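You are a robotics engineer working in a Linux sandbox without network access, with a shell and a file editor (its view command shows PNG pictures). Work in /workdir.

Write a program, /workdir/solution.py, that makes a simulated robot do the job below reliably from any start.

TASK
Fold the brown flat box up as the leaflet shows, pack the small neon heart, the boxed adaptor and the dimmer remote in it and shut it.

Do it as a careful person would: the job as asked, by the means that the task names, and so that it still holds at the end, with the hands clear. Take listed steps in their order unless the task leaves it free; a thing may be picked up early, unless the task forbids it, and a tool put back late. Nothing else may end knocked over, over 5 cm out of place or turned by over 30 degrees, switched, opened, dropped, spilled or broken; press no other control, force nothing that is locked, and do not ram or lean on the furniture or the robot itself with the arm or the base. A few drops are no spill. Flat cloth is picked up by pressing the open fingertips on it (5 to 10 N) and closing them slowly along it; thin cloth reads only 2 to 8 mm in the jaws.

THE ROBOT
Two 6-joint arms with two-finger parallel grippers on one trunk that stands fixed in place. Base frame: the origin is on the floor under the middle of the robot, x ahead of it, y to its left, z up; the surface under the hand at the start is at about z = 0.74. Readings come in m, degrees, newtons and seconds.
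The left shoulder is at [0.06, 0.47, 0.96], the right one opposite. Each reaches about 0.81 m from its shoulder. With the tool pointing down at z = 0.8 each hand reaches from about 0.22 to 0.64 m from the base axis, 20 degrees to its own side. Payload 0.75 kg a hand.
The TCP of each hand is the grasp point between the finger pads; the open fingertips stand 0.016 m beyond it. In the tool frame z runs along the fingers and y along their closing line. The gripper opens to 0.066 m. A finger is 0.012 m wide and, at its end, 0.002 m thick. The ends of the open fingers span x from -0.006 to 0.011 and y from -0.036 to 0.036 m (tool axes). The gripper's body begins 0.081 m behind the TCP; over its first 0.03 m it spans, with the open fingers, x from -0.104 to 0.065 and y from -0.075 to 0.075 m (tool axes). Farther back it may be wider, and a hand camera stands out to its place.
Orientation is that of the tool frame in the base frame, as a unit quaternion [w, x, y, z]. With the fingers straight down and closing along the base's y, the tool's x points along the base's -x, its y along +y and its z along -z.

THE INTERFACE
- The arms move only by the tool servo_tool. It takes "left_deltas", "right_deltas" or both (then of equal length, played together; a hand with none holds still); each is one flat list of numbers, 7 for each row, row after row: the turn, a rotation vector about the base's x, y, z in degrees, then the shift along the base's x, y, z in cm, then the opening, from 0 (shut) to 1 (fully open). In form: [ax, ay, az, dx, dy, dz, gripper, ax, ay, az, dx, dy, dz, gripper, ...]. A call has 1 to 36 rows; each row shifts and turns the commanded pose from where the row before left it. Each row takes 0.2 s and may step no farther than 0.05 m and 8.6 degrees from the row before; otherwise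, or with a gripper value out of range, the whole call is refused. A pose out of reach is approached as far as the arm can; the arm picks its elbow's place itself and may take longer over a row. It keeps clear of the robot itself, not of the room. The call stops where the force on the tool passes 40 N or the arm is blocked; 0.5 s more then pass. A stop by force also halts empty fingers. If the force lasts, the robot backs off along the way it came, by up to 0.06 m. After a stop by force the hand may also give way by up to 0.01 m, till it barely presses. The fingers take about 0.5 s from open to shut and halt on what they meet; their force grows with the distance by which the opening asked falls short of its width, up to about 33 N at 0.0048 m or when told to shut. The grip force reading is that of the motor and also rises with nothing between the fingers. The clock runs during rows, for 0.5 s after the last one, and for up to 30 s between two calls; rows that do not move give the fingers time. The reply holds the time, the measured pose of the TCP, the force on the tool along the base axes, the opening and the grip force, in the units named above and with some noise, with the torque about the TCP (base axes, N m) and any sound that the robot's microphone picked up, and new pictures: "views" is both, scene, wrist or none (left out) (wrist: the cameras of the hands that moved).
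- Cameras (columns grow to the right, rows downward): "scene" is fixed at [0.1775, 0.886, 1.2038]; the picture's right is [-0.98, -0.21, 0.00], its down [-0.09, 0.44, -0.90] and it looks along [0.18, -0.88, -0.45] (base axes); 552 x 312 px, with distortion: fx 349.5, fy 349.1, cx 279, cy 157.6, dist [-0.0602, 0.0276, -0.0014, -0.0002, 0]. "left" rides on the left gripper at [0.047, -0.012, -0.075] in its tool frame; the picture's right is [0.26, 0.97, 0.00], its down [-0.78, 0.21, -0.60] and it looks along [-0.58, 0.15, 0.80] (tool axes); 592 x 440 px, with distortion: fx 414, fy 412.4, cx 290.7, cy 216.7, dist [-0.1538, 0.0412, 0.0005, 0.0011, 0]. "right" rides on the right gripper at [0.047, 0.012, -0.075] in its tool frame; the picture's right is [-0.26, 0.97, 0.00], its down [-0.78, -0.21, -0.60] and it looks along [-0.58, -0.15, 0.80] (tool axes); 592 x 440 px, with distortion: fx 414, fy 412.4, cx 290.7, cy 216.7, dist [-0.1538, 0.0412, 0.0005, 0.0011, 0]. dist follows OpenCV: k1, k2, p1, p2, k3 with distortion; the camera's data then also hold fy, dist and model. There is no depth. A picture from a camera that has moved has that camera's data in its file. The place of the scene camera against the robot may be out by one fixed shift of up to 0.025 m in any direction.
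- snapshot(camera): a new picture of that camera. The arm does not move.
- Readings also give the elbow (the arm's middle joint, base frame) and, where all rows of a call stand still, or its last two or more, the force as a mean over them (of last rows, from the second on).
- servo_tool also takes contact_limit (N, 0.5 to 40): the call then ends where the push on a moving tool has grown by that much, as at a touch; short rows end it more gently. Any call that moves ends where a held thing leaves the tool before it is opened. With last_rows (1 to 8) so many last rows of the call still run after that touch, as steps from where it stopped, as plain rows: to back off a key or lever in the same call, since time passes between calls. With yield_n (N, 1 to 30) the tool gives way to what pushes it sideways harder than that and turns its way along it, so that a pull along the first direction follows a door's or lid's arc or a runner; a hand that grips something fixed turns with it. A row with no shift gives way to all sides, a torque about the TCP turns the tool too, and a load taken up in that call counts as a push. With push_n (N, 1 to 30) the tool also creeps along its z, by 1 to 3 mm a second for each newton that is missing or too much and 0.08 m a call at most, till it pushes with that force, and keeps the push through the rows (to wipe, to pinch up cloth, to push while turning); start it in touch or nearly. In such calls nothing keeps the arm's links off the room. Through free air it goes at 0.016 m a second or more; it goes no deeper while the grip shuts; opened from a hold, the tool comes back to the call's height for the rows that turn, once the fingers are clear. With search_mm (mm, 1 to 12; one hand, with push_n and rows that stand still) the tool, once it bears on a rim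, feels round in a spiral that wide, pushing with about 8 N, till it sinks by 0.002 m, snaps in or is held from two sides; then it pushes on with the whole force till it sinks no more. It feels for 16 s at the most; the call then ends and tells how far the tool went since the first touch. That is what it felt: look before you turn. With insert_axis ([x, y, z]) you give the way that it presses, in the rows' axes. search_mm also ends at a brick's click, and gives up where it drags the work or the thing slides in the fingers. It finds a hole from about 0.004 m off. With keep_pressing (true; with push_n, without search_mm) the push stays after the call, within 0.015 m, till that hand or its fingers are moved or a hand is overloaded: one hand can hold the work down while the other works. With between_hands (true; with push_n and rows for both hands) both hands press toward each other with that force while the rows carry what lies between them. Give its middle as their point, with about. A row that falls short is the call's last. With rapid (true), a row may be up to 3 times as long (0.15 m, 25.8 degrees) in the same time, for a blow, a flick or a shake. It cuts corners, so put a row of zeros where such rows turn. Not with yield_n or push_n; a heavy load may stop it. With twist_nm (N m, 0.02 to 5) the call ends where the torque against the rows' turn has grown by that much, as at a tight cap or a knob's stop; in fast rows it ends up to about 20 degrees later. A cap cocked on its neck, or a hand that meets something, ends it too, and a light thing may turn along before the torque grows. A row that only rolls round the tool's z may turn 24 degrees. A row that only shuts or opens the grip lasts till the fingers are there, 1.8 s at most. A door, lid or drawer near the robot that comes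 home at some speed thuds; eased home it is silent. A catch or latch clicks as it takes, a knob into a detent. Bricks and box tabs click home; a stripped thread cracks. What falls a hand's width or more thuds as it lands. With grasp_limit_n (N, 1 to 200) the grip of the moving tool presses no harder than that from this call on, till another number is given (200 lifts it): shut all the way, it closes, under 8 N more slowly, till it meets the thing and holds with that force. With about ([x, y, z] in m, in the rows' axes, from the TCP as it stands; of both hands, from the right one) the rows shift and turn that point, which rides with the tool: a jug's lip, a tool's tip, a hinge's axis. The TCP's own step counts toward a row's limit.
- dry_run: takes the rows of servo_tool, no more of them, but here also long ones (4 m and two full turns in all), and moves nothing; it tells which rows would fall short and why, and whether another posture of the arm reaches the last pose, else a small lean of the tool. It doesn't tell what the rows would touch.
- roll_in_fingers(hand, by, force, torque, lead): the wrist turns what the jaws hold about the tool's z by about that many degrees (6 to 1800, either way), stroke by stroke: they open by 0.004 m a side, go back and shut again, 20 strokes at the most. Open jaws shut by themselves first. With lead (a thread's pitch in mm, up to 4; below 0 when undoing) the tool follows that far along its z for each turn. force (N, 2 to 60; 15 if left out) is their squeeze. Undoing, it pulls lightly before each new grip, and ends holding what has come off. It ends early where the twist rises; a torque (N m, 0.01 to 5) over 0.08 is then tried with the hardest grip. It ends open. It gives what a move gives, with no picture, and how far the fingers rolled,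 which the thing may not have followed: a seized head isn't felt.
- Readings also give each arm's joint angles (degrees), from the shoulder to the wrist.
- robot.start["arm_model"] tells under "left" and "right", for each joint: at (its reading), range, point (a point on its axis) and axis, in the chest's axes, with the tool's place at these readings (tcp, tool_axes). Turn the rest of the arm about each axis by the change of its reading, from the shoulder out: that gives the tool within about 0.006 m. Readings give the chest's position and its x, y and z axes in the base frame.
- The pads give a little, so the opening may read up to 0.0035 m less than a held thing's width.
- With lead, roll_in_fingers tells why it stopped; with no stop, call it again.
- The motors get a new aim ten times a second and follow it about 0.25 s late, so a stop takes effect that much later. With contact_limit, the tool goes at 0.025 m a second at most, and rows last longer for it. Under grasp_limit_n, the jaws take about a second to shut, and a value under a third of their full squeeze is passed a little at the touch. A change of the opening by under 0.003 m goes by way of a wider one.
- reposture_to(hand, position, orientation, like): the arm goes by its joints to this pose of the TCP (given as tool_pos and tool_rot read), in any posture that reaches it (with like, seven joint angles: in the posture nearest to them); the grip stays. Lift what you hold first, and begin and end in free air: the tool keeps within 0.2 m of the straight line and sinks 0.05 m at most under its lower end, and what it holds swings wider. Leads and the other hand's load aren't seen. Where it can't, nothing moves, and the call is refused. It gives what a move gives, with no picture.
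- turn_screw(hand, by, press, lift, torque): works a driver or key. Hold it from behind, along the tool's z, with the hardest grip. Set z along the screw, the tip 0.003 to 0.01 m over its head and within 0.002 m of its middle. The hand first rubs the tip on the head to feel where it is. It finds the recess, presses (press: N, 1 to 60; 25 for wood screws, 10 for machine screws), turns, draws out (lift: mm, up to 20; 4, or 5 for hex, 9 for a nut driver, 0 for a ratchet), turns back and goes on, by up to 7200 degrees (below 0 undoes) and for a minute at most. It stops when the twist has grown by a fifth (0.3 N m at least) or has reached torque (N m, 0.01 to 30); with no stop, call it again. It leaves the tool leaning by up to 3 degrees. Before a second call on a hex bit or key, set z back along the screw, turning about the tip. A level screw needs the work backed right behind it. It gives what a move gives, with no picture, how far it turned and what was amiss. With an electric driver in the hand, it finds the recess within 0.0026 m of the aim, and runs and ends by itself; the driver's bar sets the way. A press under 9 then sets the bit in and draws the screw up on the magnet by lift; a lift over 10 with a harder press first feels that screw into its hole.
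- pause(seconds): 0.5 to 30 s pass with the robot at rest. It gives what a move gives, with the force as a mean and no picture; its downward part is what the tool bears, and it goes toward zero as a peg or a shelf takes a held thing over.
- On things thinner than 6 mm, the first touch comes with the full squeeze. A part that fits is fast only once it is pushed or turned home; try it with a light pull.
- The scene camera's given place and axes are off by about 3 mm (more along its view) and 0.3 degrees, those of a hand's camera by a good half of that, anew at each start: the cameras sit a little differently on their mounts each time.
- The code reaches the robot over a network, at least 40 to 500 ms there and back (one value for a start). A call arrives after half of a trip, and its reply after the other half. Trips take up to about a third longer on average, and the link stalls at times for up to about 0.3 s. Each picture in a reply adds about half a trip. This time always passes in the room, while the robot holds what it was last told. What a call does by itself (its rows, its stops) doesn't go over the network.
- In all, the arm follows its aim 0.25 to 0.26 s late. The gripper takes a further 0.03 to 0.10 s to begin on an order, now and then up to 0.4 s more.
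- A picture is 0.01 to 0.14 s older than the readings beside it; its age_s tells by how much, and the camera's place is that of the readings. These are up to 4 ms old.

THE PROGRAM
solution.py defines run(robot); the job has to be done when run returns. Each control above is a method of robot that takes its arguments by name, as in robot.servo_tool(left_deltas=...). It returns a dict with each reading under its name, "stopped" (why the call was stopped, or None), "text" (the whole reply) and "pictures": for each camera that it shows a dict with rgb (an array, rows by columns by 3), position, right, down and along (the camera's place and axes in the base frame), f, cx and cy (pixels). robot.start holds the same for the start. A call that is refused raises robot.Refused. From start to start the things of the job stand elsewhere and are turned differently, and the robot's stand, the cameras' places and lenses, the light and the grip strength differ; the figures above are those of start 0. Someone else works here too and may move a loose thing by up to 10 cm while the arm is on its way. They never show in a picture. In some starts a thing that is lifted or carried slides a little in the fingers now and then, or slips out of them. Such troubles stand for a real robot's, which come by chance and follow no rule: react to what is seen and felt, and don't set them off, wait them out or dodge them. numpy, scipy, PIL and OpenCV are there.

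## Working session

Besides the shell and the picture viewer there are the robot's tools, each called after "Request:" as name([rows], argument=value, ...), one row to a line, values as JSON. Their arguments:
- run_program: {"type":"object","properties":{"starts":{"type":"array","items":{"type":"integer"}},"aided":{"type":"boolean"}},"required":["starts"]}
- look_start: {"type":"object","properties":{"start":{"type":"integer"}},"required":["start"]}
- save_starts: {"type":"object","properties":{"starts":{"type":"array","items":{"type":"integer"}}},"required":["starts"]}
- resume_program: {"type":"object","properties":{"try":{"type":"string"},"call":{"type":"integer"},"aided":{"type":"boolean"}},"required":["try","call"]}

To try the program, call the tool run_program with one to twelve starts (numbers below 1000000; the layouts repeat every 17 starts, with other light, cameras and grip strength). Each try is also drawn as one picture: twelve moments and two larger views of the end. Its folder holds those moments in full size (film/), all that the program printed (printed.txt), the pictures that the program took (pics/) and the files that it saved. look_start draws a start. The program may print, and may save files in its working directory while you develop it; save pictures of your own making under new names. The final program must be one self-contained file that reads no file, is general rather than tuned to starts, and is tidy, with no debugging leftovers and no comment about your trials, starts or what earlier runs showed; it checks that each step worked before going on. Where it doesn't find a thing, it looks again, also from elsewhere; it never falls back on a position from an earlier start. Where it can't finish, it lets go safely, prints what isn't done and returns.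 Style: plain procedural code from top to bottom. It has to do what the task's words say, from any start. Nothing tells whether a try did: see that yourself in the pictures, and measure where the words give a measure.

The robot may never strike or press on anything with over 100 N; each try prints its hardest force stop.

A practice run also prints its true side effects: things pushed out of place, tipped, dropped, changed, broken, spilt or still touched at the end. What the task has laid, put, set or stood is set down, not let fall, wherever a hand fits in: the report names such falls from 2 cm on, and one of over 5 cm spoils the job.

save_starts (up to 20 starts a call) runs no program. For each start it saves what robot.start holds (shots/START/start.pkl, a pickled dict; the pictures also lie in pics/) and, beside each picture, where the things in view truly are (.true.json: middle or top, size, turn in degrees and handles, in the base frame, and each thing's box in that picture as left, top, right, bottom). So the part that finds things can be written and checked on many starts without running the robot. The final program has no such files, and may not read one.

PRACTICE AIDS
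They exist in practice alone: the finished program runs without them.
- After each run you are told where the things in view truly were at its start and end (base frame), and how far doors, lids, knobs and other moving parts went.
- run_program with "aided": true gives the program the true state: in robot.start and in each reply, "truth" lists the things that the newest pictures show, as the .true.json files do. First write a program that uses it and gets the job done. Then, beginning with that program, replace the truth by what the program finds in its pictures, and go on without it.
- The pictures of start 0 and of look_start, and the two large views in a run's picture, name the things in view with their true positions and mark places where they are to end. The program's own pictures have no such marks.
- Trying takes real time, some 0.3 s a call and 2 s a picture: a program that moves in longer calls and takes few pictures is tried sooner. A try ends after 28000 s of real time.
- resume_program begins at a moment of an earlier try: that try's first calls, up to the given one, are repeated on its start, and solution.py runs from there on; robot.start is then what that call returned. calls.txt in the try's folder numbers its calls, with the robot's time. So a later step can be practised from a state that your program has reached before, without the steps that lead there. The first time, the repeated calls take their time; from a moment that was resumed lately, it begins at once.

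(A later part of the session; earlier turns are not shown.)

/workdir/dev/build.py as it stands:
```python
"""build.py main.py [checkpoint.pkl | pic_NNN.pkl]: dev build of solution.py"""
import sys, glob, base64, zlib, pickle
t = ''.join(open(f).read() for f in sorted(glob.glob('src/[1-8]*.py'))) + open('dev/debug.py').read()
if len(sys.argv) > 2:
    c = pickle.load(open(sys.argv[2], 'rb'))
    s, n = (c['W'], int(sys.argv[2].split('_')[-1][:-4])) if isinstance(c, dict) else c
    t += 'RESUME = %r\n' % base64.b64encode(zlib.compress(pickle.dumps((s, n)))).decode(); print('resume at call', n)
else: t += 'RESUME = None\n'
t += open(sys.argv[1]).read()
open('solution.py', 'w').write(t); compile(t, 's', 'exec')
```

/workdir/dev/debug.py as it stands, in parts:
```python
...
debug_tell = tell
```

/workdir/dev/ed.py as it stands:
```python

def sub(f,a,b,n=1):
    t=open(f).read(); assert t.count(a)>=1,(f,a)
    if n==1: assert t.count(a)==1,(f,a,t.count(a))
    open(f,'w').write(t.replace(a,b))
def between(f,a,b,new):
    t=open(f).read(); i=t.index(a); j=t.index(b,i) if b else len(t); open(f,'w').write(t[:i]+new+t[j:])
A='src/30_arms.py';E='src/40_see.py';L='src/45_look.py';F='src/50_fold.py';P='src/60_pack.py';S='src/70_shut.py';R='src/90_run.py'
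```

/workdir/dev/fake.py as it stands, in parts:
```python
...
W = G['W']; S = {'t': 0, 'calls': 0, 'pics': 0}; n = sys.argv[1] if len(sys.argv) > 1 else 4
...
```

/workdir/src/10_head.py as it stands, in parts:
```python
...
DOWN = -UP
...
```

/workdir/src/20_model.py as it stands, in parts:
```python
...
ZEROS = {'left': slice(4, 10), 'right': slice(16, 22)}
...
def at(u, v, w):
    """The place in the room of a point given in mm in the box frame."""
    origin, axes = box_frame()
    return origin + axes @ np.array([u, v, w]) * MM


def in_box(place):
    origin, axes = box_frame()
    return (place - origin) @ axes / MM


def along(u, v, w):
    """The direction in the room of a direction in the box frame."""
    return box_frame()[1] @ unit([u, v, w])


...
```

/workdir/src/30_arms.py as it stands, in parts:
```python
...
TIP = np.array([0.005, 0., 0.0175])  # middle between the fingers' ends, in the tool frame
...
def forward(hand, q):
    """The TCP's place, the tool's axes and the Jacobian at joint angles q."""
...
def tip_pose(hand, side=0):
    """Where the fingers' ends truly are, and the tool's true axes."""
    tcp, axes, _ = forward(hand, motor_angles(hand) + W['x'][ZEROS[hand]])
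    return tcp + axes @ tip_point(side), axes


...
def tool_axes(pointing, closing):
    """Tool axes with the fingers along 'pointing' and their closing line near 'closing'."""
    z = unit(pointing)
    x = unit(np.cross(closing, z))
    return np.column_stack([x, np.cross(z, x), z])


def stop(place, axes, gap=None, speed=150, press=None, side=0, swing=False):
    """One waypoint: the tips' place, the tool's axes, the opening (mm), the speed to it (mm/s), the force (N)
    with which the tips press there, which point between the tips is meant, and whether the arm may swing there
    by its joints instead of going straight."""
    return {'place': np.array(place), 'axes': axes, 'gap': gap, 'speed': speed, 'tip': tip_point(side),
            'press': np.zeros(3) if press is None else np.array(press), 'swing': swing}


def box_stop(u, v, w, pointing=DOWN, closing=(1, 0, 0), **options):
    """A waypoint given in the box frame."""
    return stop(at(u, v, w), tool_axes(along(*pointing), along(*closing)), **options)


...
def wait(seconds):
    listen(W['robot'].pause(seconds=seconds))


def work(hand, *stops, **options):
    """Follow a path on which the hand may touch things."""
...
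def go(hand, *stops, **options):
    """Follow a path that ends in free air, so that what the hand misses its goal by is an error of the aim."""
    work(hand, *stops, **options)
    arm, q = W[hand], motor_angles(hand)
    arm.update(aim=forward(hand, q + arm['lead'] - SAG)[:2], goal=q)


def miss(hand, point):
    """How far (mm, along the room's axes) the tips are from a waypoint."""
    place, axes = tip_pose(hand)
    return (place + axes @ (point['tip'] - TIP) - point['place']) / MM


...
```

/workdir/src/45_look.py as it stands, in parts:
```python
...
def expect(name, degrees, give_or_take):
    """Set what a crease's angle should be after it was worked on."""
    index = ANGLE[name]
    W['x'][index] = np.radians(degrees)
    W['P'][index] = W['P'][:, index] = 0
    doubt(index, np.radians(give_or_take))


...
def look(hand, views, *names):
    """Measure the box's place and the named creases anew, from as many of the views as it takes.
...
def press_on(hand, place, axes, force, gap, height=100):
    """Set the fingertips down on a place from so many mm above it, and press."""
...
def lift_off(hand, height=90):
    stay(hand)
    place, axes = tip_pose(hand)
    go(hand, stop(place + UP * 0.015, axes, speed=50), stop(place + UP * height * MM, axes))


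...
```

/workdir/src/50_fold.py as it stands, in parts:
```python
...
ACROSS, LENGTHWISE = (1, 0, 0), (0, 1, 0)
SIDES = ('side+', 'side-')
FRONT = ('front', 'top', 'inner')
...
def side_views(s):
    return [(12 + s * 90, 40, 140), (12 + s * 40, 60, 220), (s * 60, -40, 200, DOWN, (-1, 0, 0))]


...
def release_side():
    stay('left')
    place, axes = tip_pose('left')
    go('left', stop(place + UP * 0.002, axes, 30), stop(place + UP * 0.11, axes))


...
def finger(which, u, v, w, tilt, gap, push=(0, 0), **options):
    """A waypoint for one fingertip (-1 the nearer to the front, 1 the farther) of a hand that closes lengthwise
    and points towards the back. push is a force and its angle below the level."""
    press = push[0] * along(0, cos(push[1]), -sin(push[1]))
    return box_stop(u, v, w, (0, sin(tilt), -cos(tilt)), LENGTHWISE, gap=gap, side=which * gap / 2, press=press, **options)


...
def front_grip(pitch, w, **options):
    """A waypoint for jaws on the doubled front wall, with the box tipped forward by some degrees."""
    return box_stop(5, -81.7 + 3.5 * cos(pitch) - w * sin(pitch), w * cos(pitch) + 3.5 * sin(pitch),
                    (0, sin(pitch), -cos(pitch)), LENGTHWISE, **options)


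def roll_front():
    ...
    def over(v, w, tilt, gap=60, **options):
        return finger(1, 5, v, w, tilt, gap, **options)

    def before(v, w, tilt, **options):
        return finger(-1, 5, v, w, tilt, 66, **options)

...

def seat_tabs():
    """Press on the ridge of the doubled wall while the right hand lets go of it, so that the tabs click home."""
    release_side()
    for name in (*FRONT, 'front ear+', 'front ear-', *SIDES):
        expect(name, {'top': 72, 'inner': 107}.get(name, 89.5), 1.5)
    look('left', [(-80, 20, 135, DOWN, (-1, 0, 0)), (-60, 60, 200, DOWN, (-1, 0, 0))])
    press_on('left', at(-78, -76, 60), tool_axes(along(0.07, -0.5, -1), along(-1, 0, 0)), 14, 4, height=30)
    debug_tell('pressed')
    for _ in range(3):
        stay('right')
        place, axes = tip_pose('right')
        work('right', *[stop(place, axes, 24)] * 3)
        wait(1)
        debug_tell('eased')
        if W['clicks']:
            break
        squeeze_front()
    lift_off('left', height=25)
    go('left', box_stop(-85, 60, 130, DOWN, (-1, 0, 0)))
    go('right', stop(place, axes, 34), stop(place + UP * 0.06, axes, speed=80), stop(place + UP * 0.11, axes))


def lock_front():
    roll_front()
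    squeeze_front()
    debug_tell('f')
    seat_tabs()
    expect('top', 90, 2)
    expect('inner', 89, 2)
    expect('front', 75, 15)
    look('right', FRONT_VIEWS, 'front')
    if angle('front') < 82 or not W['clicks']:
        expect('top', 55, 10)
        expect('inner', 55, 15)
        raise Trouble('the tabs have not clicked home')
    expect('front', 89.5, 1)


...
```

```bash
cd /workdir; grep -E '^#(26[0-9]|27[0-9]|28[0-9]|31[0-9]|32[0-3]) ' runs/061_start5/moves.txt | cut -c1-80; ls runs/061_start5/film runs/061_start5/pics | head -40 | tr '\n' ' '
```

```text
#261 t474 r [  0.7 -76.   16.6] e[-4.3 -1.6  0. ] F[ 2.  9. -1.] w25.4 N2 
#262 t476 r [  0.3 -78.6  17.2] e[-4.7  0.2  1.1] F[1. 4. 0.] w20.3 N33 
#263 t477 r [  3.1 -81.5  18.2] e[-1.9 -2.7  2.1] F[1. 3. 0.] w9.0 N33 
#265 t479 l [-90.2  41.9 134.9] e[ 4.  -2.8  2.5] F[ 0.  0. -3.] w29.6 N0 
#266 t480 l [-80.2  22.3 131.4] e[-0.2  2.3 -3.6] F[-1.  3. -0.] w65.9 N0 
#268 t483 l [-80.2 -74.7  86.4] e[-2.2  1.3 -3.6] F[ 1. -1.  1.] w4.3 N0 
#269 t484 l [-79.  -75.9  77.7] e[-1.   0.1 -0.3] F[-1.  2.  2.] w4.3 N0 
#270 t485 l [-78.1 -76.7  59.9] e[-0.1 -0.7  2.9] F[-1. -0.  4.] w4.3 N0 
#271 t487 l [-82.9 -69.4  46.5] e[ -4.8   7.3 -13.4] F[-1.  1. 14.] w3.9 N0 
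#273 t488 r [  2.2 -88.2  15.4] e[-2.4 -3.8 -2.2] F[ 3.  7. -1.] w24.6 N0 
#276 t493 r [  3.6 -84.1  14.4] e[-1.4 -5.3 -1.7] F[-1. -2.  4.] w8.6 N22 
#277 t494 r [  2.3 -87.9   9.1] e[-1.3 -3.8 -5.2] F[1. 1. 0.] w24.6 N0 
#280 t498 r [  1.9 -85.1  13. ] e[-3.1 -6.4 -3.2] F[-3. -4. -0.] w8.2 N33 
#281 t499 r [ -0.  -89.7   6.7] e[-1.9 -4.5 -6.2] F[ 1.  3. -0.] w24.2 N0 
#284 t503 r [  1.7 -86.2   9.9] e[-3.3 -7.5 -6.2] F[-1. -0. -1.] w8.2 N32 
#285 t504 l [-86.  -64.7  63.1] e[ 0.9 -3.1  5.2] F[-1.  0. -2.] w4.3 N0 
#286 t506 l [-84.5  61.2 132.7] e[0.5 1.2 2.7] F[ 1. -1. -1.] w4.3 N0 
#287 t508 r [ -0.  -89.4 120.3] e[-2.  -4.3 -2.6] F[ 0. -1. -2.] w33.9 N0 
#288 t511 l [-24.1 334.8 245.2] e[-1.8 -2.4  4.7] F[ 2. -1.  0.] w65.9 N0 
#289 t513 r [ -67.6 -110.2  165.4] e[ 2.4 -0.2  5.4] F[ 2.  4. -1.] w65.9 N0 
#310 t550 r [  2.8 -81.6  12.9] e[-2.2 -2.8 -3.2] F[0. 3. 0.] w8.2 N33 
#312 t552 l [-96.1  45.  135.5] e[ 1.2 -1.2  4.2] F[ 0. -0. -2.] w29.6 N0 
#313 t554 l [-79.9  21.6 131.4] e[ 0.1  1.6 -3.6] F[-2.  3.  1.] w65.5 N0 
#315 t556 l [-79.8 -74.4  85.3] e[-1.8  1.6 -4.7] F[ 0. -2.  2.] w3.9 N0 
#316 t556 l [-78.2 -75.5  77.2] e[-0.2  0.5 -0.8] F[-0.  1.  1.] w3.9 N0 
#317 t558 l [-77.9 -76.7  58.6] e[ 0.1 -0.7  1.6] F[-0. -1.  1.] w3.9 N0 
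#318 t560 l [-81.4 -67.9  42.2] e[ -3.5   8.8 -16.5] F[ 0. -2.  8.] w3.5 N0 
#320 t561 r [  6.8 -84.9   9.8] e[ 0.1 -3.9 -3.6] F[ 3.  4. -2.] w24.2 N0 
#323 t564 r [  6.1 -85.   10.7] e[ 1.1 -6.2 -5.4] F[ 3.  5. -0.] w8.2 N33 
runs/061_start5/film: 00_450s.png 01_473s.png 02_478s.png 03_490s.png 04_496s.png 05_532s.png 06_545s.png 07_551s.png 08_560s.png 09_567s.png 10_573s.png 11_604s.png  runs/061_start5/pics: 291_left.json 291_left.png 293_left.json 293_left.png 298_right.json 298_right.png 301_scene.json 301_scene.png 303_scene.json 303_scene.png 307_scene.json 307_scene.png 310_left.json 310_left.png 315_scene.json 315_scene.png 318_scene.json 318_scene.png 322_scene.json 322_scene.png 326_scene.json 326_scene.png 333_right.json 333_right.png 341_left.json 
```

```bash
cd /workdir; python3 - <<'E'
exec(open('dev/ed.py').read())
sub(A,'def miss(hand','''def set_jaws(hand, gap, **options):
    """Open or shut the jaws and leave the arm as it is."""
    tcp, axes, _ = forward(hand, W[hand]['goal'] + W['x'][ZEROS[hand]])
    work(hand, *[stop(tcp + axes @ TIP, axes, gap, press=W[hand]['press'])] * 2, **options)


def miss(hand''')
between(F,'def seat_tabs','def lock_front','''def seat_tabs():
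    """Press on the ridge of the doubled wall while the right hand eases its grip, so that the tabs click home."""
    release_side()
    for name in (*FRONT, 'front ear+', 'front ear-', *SIDES):
        expect(name, {'top': 73, 'inner': 106}.get(name, 89.5), 1.5)
    for _ in range(3):
        look('left', side_views(-1))
        press_on('left', at(-80, -77, 58), tool_axes(along(0.12, -0.16, -1), along(*ACROSS)), 14, 4, height=30)
        debug_tell('pressed')
        if in_box(tip_pose('left')[0])[2] > 52:
            set_jaws('right', 14)
            wait(1)
            debug_tell('eased')
            if not W['clicks']:
                set_jaws('right', 0)
        lift_off('left', height=30)
        go('left', box_stop(-85, 40, 130, DOWN, ACROSS))
        if W['clicks']:
            break
    set_jaws('right', 30)
    lift_off('right', height=110)


''')
sub(F,"return finger(1, 5, v, w","return finger(1, 10, v, w")
sub(F,"return finger(-1, 5, v, w","return finger(-1, 10, v, w")
sub(F,"return box_stop(5, -81.7 + 3.5","return box_stop(10, -81.7 + 3.5")
E
python3 dev/build.py dev/k2.py; python3 dev/fake.py 5 | grep -v '^L' | cut -c1-200 | tail -19 | head -8;  python3 dev/build.py dev/k2.py runs/055_start5/ck_4.pkl
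```

```text
== 3 175 t293
>> front
== 4 205 t364
>> lock
== 5 233 t412
>> back ears
== 6 267 t493
>> back
resume at call 248
```

Request:
resume_program(try="055_start5", call=248, aided=true)

```text
start 5: the program ran to its end; ended at 856 s after 179 calls; force stops 0; side effects: order box is still touched; picture: runs/062_start5/film.png
truly, at the start (base frame, m): brown flat box middle [0.328, 0.222, 0.741], turned -36.0 degrees; small neon heart middle [0.538, 0.046, 0.749], turned 112.0 degrees; brown flat box inside top [0.329, 0.223, 0.743], turned -36.0 degrees; boxed adaptor middle [0.353, -0.083, 0.752], turned -92.0 degrees; dimmer remote middle [0.247, -0.056, 0.748], turned -119.0 degrees; brown flat box lid middle [0.453, 0.392, 0.741], turned to 0.0 degrees (shut 90.0, open 0.0); brown flat box right front ear middle [0.365, 0.062, 0.741], turned to -0.0 degrees (shut 90.0, open 0.0); brown flat box back wall middle [0.392, 0.309, 0.741], turned to -0.0 degrees (shut 90.0, open 0.0); brown flat box left lid wing middle [0.364, 0.461, 0.741], turned to 0.0 degrees (shut 90.0, open 0.0); brown flat box lid flap middle [0.511, 0.472, 0.741], turned to 0.0 degrees (shut 90.0, open 0.0); brown flat box right lid wing middle [0.545, 0.329, 0.741], turned to 0.0 degrees (shut 90.0, open 0.0); brown flat box left back ear middle [0.292, 0.381, 0.741], turned to 0.0 degrees (shut 90.0, open 0.0); brown flat box inner wall middle [0.23, 0.086, 0.741], turned to -0.0 degrees (shut 90.0, open 0.0); brown flat box right back ear middle [0.491, 0.236, 0.741], turned to 0.0 degrees (shut 90.0, open 0.0); brown flat box wall top middle [0.247, 0.11, 0.741], turned to -0.0 degrees (shut 90.0, open 0.0); brown flat box front wall middle [0.265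, 0.134, 0.741], turned to -0.0 degrees (shut 90.0, open 0.0)
truly, at the end (base frame, m): brown flat box middle [0.34, 0.065, 0.741], turned 10.0 degrees; small neon heart middle [0.538, 0.046, 0.749], turned 112.0 degrees; brown flat box inside top [0.34, 0.067, 0.743], turned 10.0 degrees; boxed adaptor middle [0.354, -0.115, 0.752], turned -90.0 degrees; dimmer remote middle [0.242, -0.103, 0.748], turned -117.0 degrees; brown flat box inner wall middle [0.353, -0.008, 0.769], turned to 92.1 degrees (shut 90.0, open 0.0); brown flat box front wall middle [0.354, -0.015, 0.768], turned to 89.5 degrees (shut 90.0, open 0.0); brown flat box wall top middle [0.354, -0.012, 0.795], turned to 87.1 degrees (shut 90.0, open 0.0); brown flat box left side middle [0.245, 0.049, 0.768], turned to 89.7 degrees (shut 90.0, open 0.0); brown flat box left back ear middle [0.26, 0.133, 0.768], turned to 86.6 degrees (shut 90.0, open 0.0); brown flat box back wall middle [0.323, 0.166, 0.759], turned to 40.1 degrees (shut 90.0, open 0.0); brown flat box right side middle [0.436, 0.082, 0.768], turned to 89.0 degrees (shut 90.0, open 0.0); brown flat box lid flap middle [0.298, 0.314, 0.892], turned to -5.8 degrees (shut 90.0, open 0.0); brown flat box right front ear middle [0.42, 0.0, 0.768], turned to 89.6 degrees (shut 90.0, open 0.0); brown flat box right back ear middle [0.393, 0.156, 0.768], turned to 85.3 degrees (shut 90.0, open 0.0); brown flat box left lid wing middle [0.216, 0.214, 0.844], turned to 74.1 degrees (shut 90.0, open 0.0)
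truly, parts that move: brown flat box lid turns from 90 (shut) to 0 (open) degrees: 0 at the start, -3.5 to 16.9 on the way, 2.5 at the end; brown flat box right front ear turns from 90 (shut) to 0 (open) degrees: -0 at the start, -0 to 92.2 on the way, 89.6 at the end; brown flat box back wall turns from 90 (shut) to 0 (open) degrees: -0 at the start, -1.7 to 90.5 on the way, 40.1 at the end; brown flat box left lid wing turns from 90 (shut) to 0 (open) degrees: 0 at the start, 0 to 129 on the way, 74.1 at the end; brown flat box lid flap turns from 90 (shut) to 0 (open) degrees: 0 at the start, -17 to 1.4 on the way, -5.8 at the end; brown flat box right lid wing turns from 90 (shut) to 0 (open) degrees: 0 at the start, -0.3 to 146.9 on the way, 87 at the end; brown flat box left back ear turns from 90 (shut) to 0 (open) degrees: 0 at the start, -0.7 to 147.8 on the way, 86.6 at the end; brown flat box inner wall turns from 90 (shut) to 0 (open) degrees: -0 at the start, -0 to 107.8 on the way, 92.1 at the end
Once more, because the left hand was stopped (out of reach)
Once more, because the left hand was stopped (out of reach)
gave up the left hand was stopped (out of reach)
```

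```bash
cd /workdir; dev/lg 062
```

```text
--- runs/062_start5
== 4 248 t450
>> lock
L250 t451 (0.350 0.086 -0) e(7 3 1) l105:0.89
    jaws 2.0
L255 t462 (0.350 0.082 -0) e(5 0 1) r115:0.98
T258 b (0.347, 0.082, 0.742, -1.0, 0) front=89 fre+=92 fre-=90 inner=11 side+=90 side-=90 top=93
T260 d (0.346, 0.08, 0.742, -2.0, 0) front=89 fre+=90 fre-=90 inner=48 side+=90 side-=90 top=97
    jaws 19.9 jaws 18.3 jaws 11.3 jaws 8.6
T266 f (0.345, 0.078, 0.742, -2.0, 0) front=90 fre+=90 fre-=90 inner=108 side+=89 side-=90 top=72
L269 t488 (0.351 0.076 -0) e(7 -1 1) l59:0.93
T274 pressed (0.349, 0.073, 0.743, -1.0, 1) front=90 fre+=90 fre-=90 inner=106 side+=89 side-=90 top=74
#275 t496 r [ 11.9 -81.3  16.9] e[ 3.1 -8.2  0.8] F[ 0.  1. -0.] w14.0 N0 heard: click, click
T277 eased (0.349, 0.073, 0.742, -1.0, 0) front=90 fre+=90 fre-=90 inner=88 side+=89 side-=89 top=91
L284 t509 (0.356 0.074 -0) e(7 1 1) front=88/90 r95:0.98
== 5 284 t509
>> back ears
L287 t515 (0.356 0.075 -0) e(7 2 1) l146:0.99
    jaws 2.0 jaws 2.0
L306 t559 (0.355 0.073 0) e(7 1 0) l142:0.99
    jaws 2.0 jaws 2.0
== 6 320 t596
>> back
L323 t604 (0.354 0.072 -0) e(7 1 1) r229:1.00
    jaws 8.6 jaws 8.6
T341 back held (0.347, 0.069, 0.741, -1.0, 0) back=90 be+=90 be-=90 front=90 fre-=90 inner=92 lid=17 side+=89 side-=90 top=87
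L344 t649 (0.354 0.070 -1) e(7 1 0) back=40/41 lid=6/5 l210:1.00
== 7 344 t649
>> wings
L346 t650 (0.354 0.071 -1) e(7 2 0) back=41/41 lid=5/5 wing+=-0 l209:0.99
    jaws 2.0
L354 t673 (0.353 0.070 -1) e(6 1 0) back=41/41 lid=3/3 wing+=75 l213:1.00
#357 t684 l [ 72.7 202.2 125.9] e[5.5 1.5 5.5] F[-1.  0.  1.] w20.7 N3 stopped in row 17 (left hand): the held thing left the tool; 
T360 squeezed 17.2 (0.342, 0.065, 0.741, 0.0, 0) back=38 be+=85 be-=87 front=90 inner=92 lid=4 side+=89 side-=90 top=87 wing+=142
L363 t699 (0.344 0.064 3) e(7 2 0) back=40/41 lid=5/4 wing+=82 l193:0.99
T368 squeezed 17.5 (0.332, 0.059, 0.742, 8.0, 0) back=42 be+=86 be-=87 front=90 fre+=90 inner=92 side+=89 side-=90 top=87 wing+=103
L371 t723 (0.339 0.060 8) e(7 2 1) back=42/43 lid=5/4 wing+=82 l193:0.99
#374 t735 l [ 73.3 197.5 130.9] e[6.  0.6 7. ] F[-1. -1. -0.] w19.5 N1 stopped in row 17 (left hand): the held thing left the tool; 
T377 squeezed 16.8 (0.337, 0.06, 0.742, 10.0, 0) back=42 be+=86 be-=87 front=90 inner=92 lid=4 side+=89 side-=90 top=87 wing+=147
L380 t750 (0.346 0.062 10) e(8 1 0) back=42/42 lid=6/5 wing+=86 l196:0.99
L382 t751 (0.345 0.062 10) e(7 1 -0) back=41/42 lid=6/5 wing-=0 l214:1.00
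#384 t756 l [-128.   213.9  136.7] e[-6.  18.  18.8] F[-2.  2. -1.] w60.1 N0 left hand out of reach, : row 3 (row 3: the arm can't take that pose from this posture; short by 0.009 m and 1.0 degrees)
!!384  the left hand was stopped (out of reach)
L392 t771 (0.345 0.061 10) e(7 0 1) r134:0.99
L399 t784 (0.347 0.064 10) e(8 1 0) back=40/41 lid=6 wing-=0 l216:0.99
    jaws 2.0
L407 t810 (0.346 0.066 10) e(7 2 0) back=42/41 lid=-0 flap=0/-6 wing-=74 l197:0.98
#409 t817 l [-84.7 266.6 184.1] e[-1.5 67.9 61. ] F[-0.  1.  1.] w65.9 N0 left hand out of reach, : row 1 (row 1: the arm would meet the robot's body; short by 0.011 m and 0.0 degrees)
!!409  the left hand was stopped (out of reach)
L419 t836 (0.346 0.065 10) e(6 1 0) flap=0/-6 r138:0.99
L426 t850 (0.347 0.068 10) e(7 3 -0) back=41/40 lid=-0 flap=0/-6 wing-=75 l206:1.00
#427 t856 l [-82.  280.4 191.5] e[ 1.3 12.4 10.6] F[1. 1. 0.] w65.9 N0 left hand out of reach, : row 25 (row 25: the arm would meet the robot's body; short by 0.017 m and 1.0 degrees)
!!427 gave up the left hand was stopped (out of reach)
```

```bash
cd /workdir
grep -E '^#(34[5-9]|35[0-9]|36[0-9]|37[0-9]|38[3-5]|40[0-9]) ' runs/062_start5/moves.txt | cut -c1-84; grep -n "def wing\|def squeeze\|def vpinch" -A28 dev/steps_052.py | sed -n 1,75p | cut -c1-190
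```

```text
#345 t650 l [-48.8 250.1 256.4] e[ 1.2  0.1 -3.6] F[-2.  0.  0.] w65.5 N0 
#347 t654 l [129.1 233.4 143.8] e[-3.3  1.3 -7.1] F[ 1. -0.  1.] w59.7 N0 
#348 t655 l [120.3 200.7 114.4] e[-1.7  2.5 -1.3] F[ 1. -0.  2.] w59.7 N0 
#349 t657 l [120.2 200.1 114.1] e[-1.8  1.9 -1.5] F[1. 1. 3.] w2.0 N33 
#350 t662 l [ 73.3 182.1 132.7] e[ 1.  -0.1  1.7] F[ 7. -3. -6.] w2.0 N33 
#352 t671 l [108.2 230.4 224.7] e[ 2.  -0.4  4.8] F[ 1.  0. -2.] w65.5 N0 
#353 t673 l [-51.  251.5 265. ] e[-1.   1.5  5. ] F[ 3. -0.  2.] w65.5 N0 
#355 t678 l [ 82.5 259.1 180. ] e[-0.7 -0.8 -8.6] F[0. 1. 1.] w65.5 N0 
#356 t680 l [ 82.5 195.  125.8] e[-0.7 -0.7  0.3] F[ 1. -0.  2.] w65.5 N0 
#357 t684 l [ 72.7 202.2 125.9] e[5.5 1.5 5.5] F[-1.  0.  1.] w20.7 N3 stopped in ro
#358 t685 l [ 72.5 203.8 120.9] e[5.3 3.1 0.5] F[1. 4. 3.] w17.5 N3 
#361 t695 l [ 84.9 275.3 207.9] e[5.  1.6 4.9] F[ 0. -0. -2.] w65.9 N0 
#362 t699 l [-51.2 248.3 260.8] e[-1.2 -1.7  0.8] F[ 2. -1.  0.] w65.9 N0 
#364 t703 l [ 80.  256.9 185.7] e[-1.6 -0.4 -5.1] F[ 0. -0.  2.] w65.9 N0 
#365 t705 l [ 82.  194.7 124.8] e[ 0.5  0.4 -1.7] F[1. 0. 1.] w65.9 N0 
#366 t709 l [ 72.9 199.6 126.1] e[ 5.6 -0.   4.9] F[ 3. -1. -1.] w17.5 N2 
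#369 t720 l [ 84.4 271.9 208.8] e[4.6 0.7 3.6] F[ 0.  0. -2.] w65.9 N0 
#370 t723 l [-51.3 247.8 263.7] e[-1.3 -2.2  3.7] F[ 0.  0. -2.] w65.9 N0 
#372 t728 l [ 82.  254.1 186.8] e[ 0.4  1.2 -8. ] F[-0.  0.  2.] w65.9 N0 
#373 t730 l [ 79.1 191.4 128.3] e[-2.5  0.  -0.7] F[-2.  1.  1.] w65.9 N0 
#374 t735 l [ 73.3 197.5 130.9] e[6.  0.6 7. ] F[-1. -1. -0.] w19.5 N1 stopped in ro
#375 t736 l [ 72.  199.4 122.7] e[ 4.7  2.6 -1.2] F[0. 1. 4.] w17.2 N2 
#378 t746 l [ 83.7 263.9 215.3] e[ 3.8 -2.4  5.7] F[-0.  0. -2.] w65.9 N0 
#379 t750 l [-50.  250.2 260.9] e[-0.   0.2  0.9] F[ 0.  0. -2.] w65.9 N0 
#383 t755 l [-137.3  229.7  151.9] e[-5.   0.8 -2.2] F[-0. -2.  2.] w60.1 N0 
#384 t756 l [-128.   213.9  136.7] e[-6.  18.  18.8] F[-2.  2. -1.] w60.1 N0 left ha
#385 t757 l [-125.7  211.7  138.3] e[ 2.3 -2.1  1.6] F[-1.  1. -1.] w65.9 N0 
#400 t788 l [-132.5  232.5  145.4] e[-0.1 -1.3 -3.8] F[ 0. -1.  2.] w60.1 N0 
#401 t790 l [-120.9  195.5  118. ] e[ 1.1 -4.   3.6] F[ 0.  3. -0.] w60.1 N0 
#402 t791 l [-119.6  193.9  118.4] e[ 2.4 -5.6  4.1] F[1. 3. 2.] w2.0 N33 
#403 t798 l [-76.4 184.7 129. ] e[-4.2  1.  -0.8] F[-5. 10.  7.] w2.0 N33 
#405 t806 l [-105.5  233.1  225.4] e[ 0.6 -0.1  7.2] F[-1. -0. -1.] w65.9 N0 
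#406 t810 l [-48.8 248.7 253.9] e[ 1.2 -1.3 -6.1] F[-1.  2. -0.] w65.9 N0 
#408 t816 l [-84.7 267.3 185.3] e[-1.4  1.9  1.8] F[-1. -1.  1.] w65.9 N0 
#409 t817 l [-84.7 266.6 184.1] e[-1.5 67.9 61. ] F[-0.  1.  1.] w65.9 N0 left hand 
192:def wing(s, top=132):
193-    name = 'wing' + '-+'[s > 0]; back, lid = angle('back'), angle('lid')
194-    def pose(a, flip, off=0, **k):
195-        f = folded(**{'back': back, 'lid': lid, name: a}); M = f[name][0]
196-        z = -(cos(12) * M[:, 1] + s * sin(12) * M[:, 0])
197-        return stop(on(f, name, s * 122, 245, 1.5) - off * MM * z, T(z, flip * M[:, 2]), **k)
198-    for flip in (-1, 1):
199-        try: plan('left', [pose(0, flip, 100, swing=True)] + [pose(a, flip) for a in np.linspace(0, top + 5, 10)]); break
200-        except Trouble: pass
201-    go('left', pose(0, flip, 100, gap=60, swing=True), pose(0, flip, 50)); go('left', pose(0, flip, speed=60))
202-    go('left', pose(0, flip, gap=0, speed=15), free=False); w = width('left')
203-    go('left', *[pose(a, flip, speed=80) for a in np.linspace(0, top, 14)[1:]], free=False); wait(5); tell('wing held w%.1f' % (w * 1000))
204-    go('left', *[pose(a, flip, speed=80) for a in np.linspace(top, 76, 6)[1:]], pose(76, flip, gap=20), pose(76, flip, 70), pose(76, flip, 100, gap=66))
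205-    look(name + ' rest', 'left')
206:def squeeze_wing(s, top=160):
207-    name = 'wing' + '-+'[s > 0]; back, lid, theta = angle('back'), angle('lid'), angle(name)
208-    def pose(a, flip, extra=0, off=0, leg=26, **k):
209-        f = folded(**{'back': back, 'lid': lid, name: a})
210-        p, q = on(f, 'lid', s * (92.2 - leg), 250, 0), on(f, name, s * (92.2 + leg), 250, 0)
211-        z = -f['lid'][0][:, 1]
212-        return stop((p + q) / 2 - off * MM * z, T(z, flip * (p - q)), np.clip(np.linalg.norm(p - q) / MM + extra, 0, 66), **k)
213-    for flip in (-1, 1):
214-        try: plan('left', [pose(theta, flip, 30, 110, swing=True)] + [pose(a, flip) for a in np.linspace(theta, top, 10)]); break
215-        except Trouble: pass
216-    go('left', pose(theta, flip, 30, 110, swing=True), pose(theta, flip, 30, 90)); go('left', pose(theta, flip, 30, speed=60))
217-    go('left', *[pose(a, flip, 6, speed=30) for a in np.linspace(theta, top, 9)], free=False); wait(6); tell('vw w%.1f' % (width('left') * 1000))
218-    go('left', *[pose(a, flip, 12, speed=60) for a in np.linspace(top, 90, 5)[1:]], pose(90, flip, 30), pose(90, flip, 30, 110))
219-    look(name + ' rest', 'left')
220-def flap(low=30, top=90):
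221-    back, lid = angle('back'), angle('lid')
222-    go('left', flap_pose(back, lid, 0, -80, gap=60, swing=True), flap_pose(back, lid, 0, -20)); go('left', flap_pose(back, lid, 0, speed=60))
223-    go('left', flap_pose(back, lid, 0, gap=0, speed=15), free=False)
224-    go('left', *[flap_pose(back + (low - back) * t, lid, top * t, speed=80) for t in np.linspace(0, 1, 12)[1:]], free=False); wait(4); tell('flap held')
225-    go('left', *[flap_pose(low + (45 - low) * t, lid, top + (52 - top) * t, speed=80) for t in np.linspace(0, 1, 6)[1:]], flap_pose(45, lid, 52, gap=30), flap_pose(45, lid, 52, -60))
226-    rise('left', 1.05); look('flap rest', 'left')
227-def v_pose(back, lid, theta, extra=0, off=0, leg=30, **k):
228-    f = folded(back=back, lid=lid, flap=theta)
229-    a, b = on(f, 'lid', 0, 287.5 - leg, 0), on(f, 'flap', 0, 287.5 + leg, 0)
230-    z = unit(f['flap'][0][:, 1] - f['lid'][0][:, 1])
231-    return stop((a + b) / 2 - off * MM * z, T(z, a - b), np.clip(np.linalg.norm(a - b) / MM + extra, 0, 66), **k)
232-def shut():
233-    A = T(along(0, 1, -1), along(1, 0, 0))
234-    go('right', stop(at(0, -125, 85), A, 66)); go('right', stop(at(0, -95, 42, ), A, speed=60)); go('right', stop(at(0, -86, 42), A, speed=20))
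```

```bash
cd /workdir; ls; wc -l src/* dev/*.py
```

```text
dev
pics
runs
shots
solution.py
src
start0
tmp
    44 src/10_head.py
   123 src/20_model.py
   262 src/30_arms.py
   220 src/40_see.py
   187 src/45_look.py
   459 src/50_fold.py
    89 src/70_shut.py
    30 dev/base.py
    10 dev/build.py
   118 dev/debug.py
    15 dev/e1.py
    20 dev/e2.py
    19 dev/e3.py
    21 dev/e4.py
    29 dev/e5.py
    50 dev/e6.py
    24 dev/e7.py
    35 dev/e8.py
    24 dev/e9.py
     8 dev/ed.py
    60 dev/f1.py
    17 dev/f2.py
    13 dev/f3.py
    25 dev/f4.py
    40 dev/fake.py
    31 dev/fake_hooks.py
    78 dev/fit0.py
    32 dev/g1.py
    37 dev/g2.py
     3 dev/g3.py
    17 dev/g4.py
    20 dev/h1.py
    15 dev/h2.py
    22 dev/k1.py
    44 dev/k2.py
    34 dev/kin.py
   585 dev/lib.py
    12 dev/m.py
    13 dev/pv.py
    23 dev/rect.py
   262 dev/steps.py
   262 dev/steps_052.py
    45 dev/views.py
    30 dev/vt.py
    16 dev/x1.py
  3523 total
```

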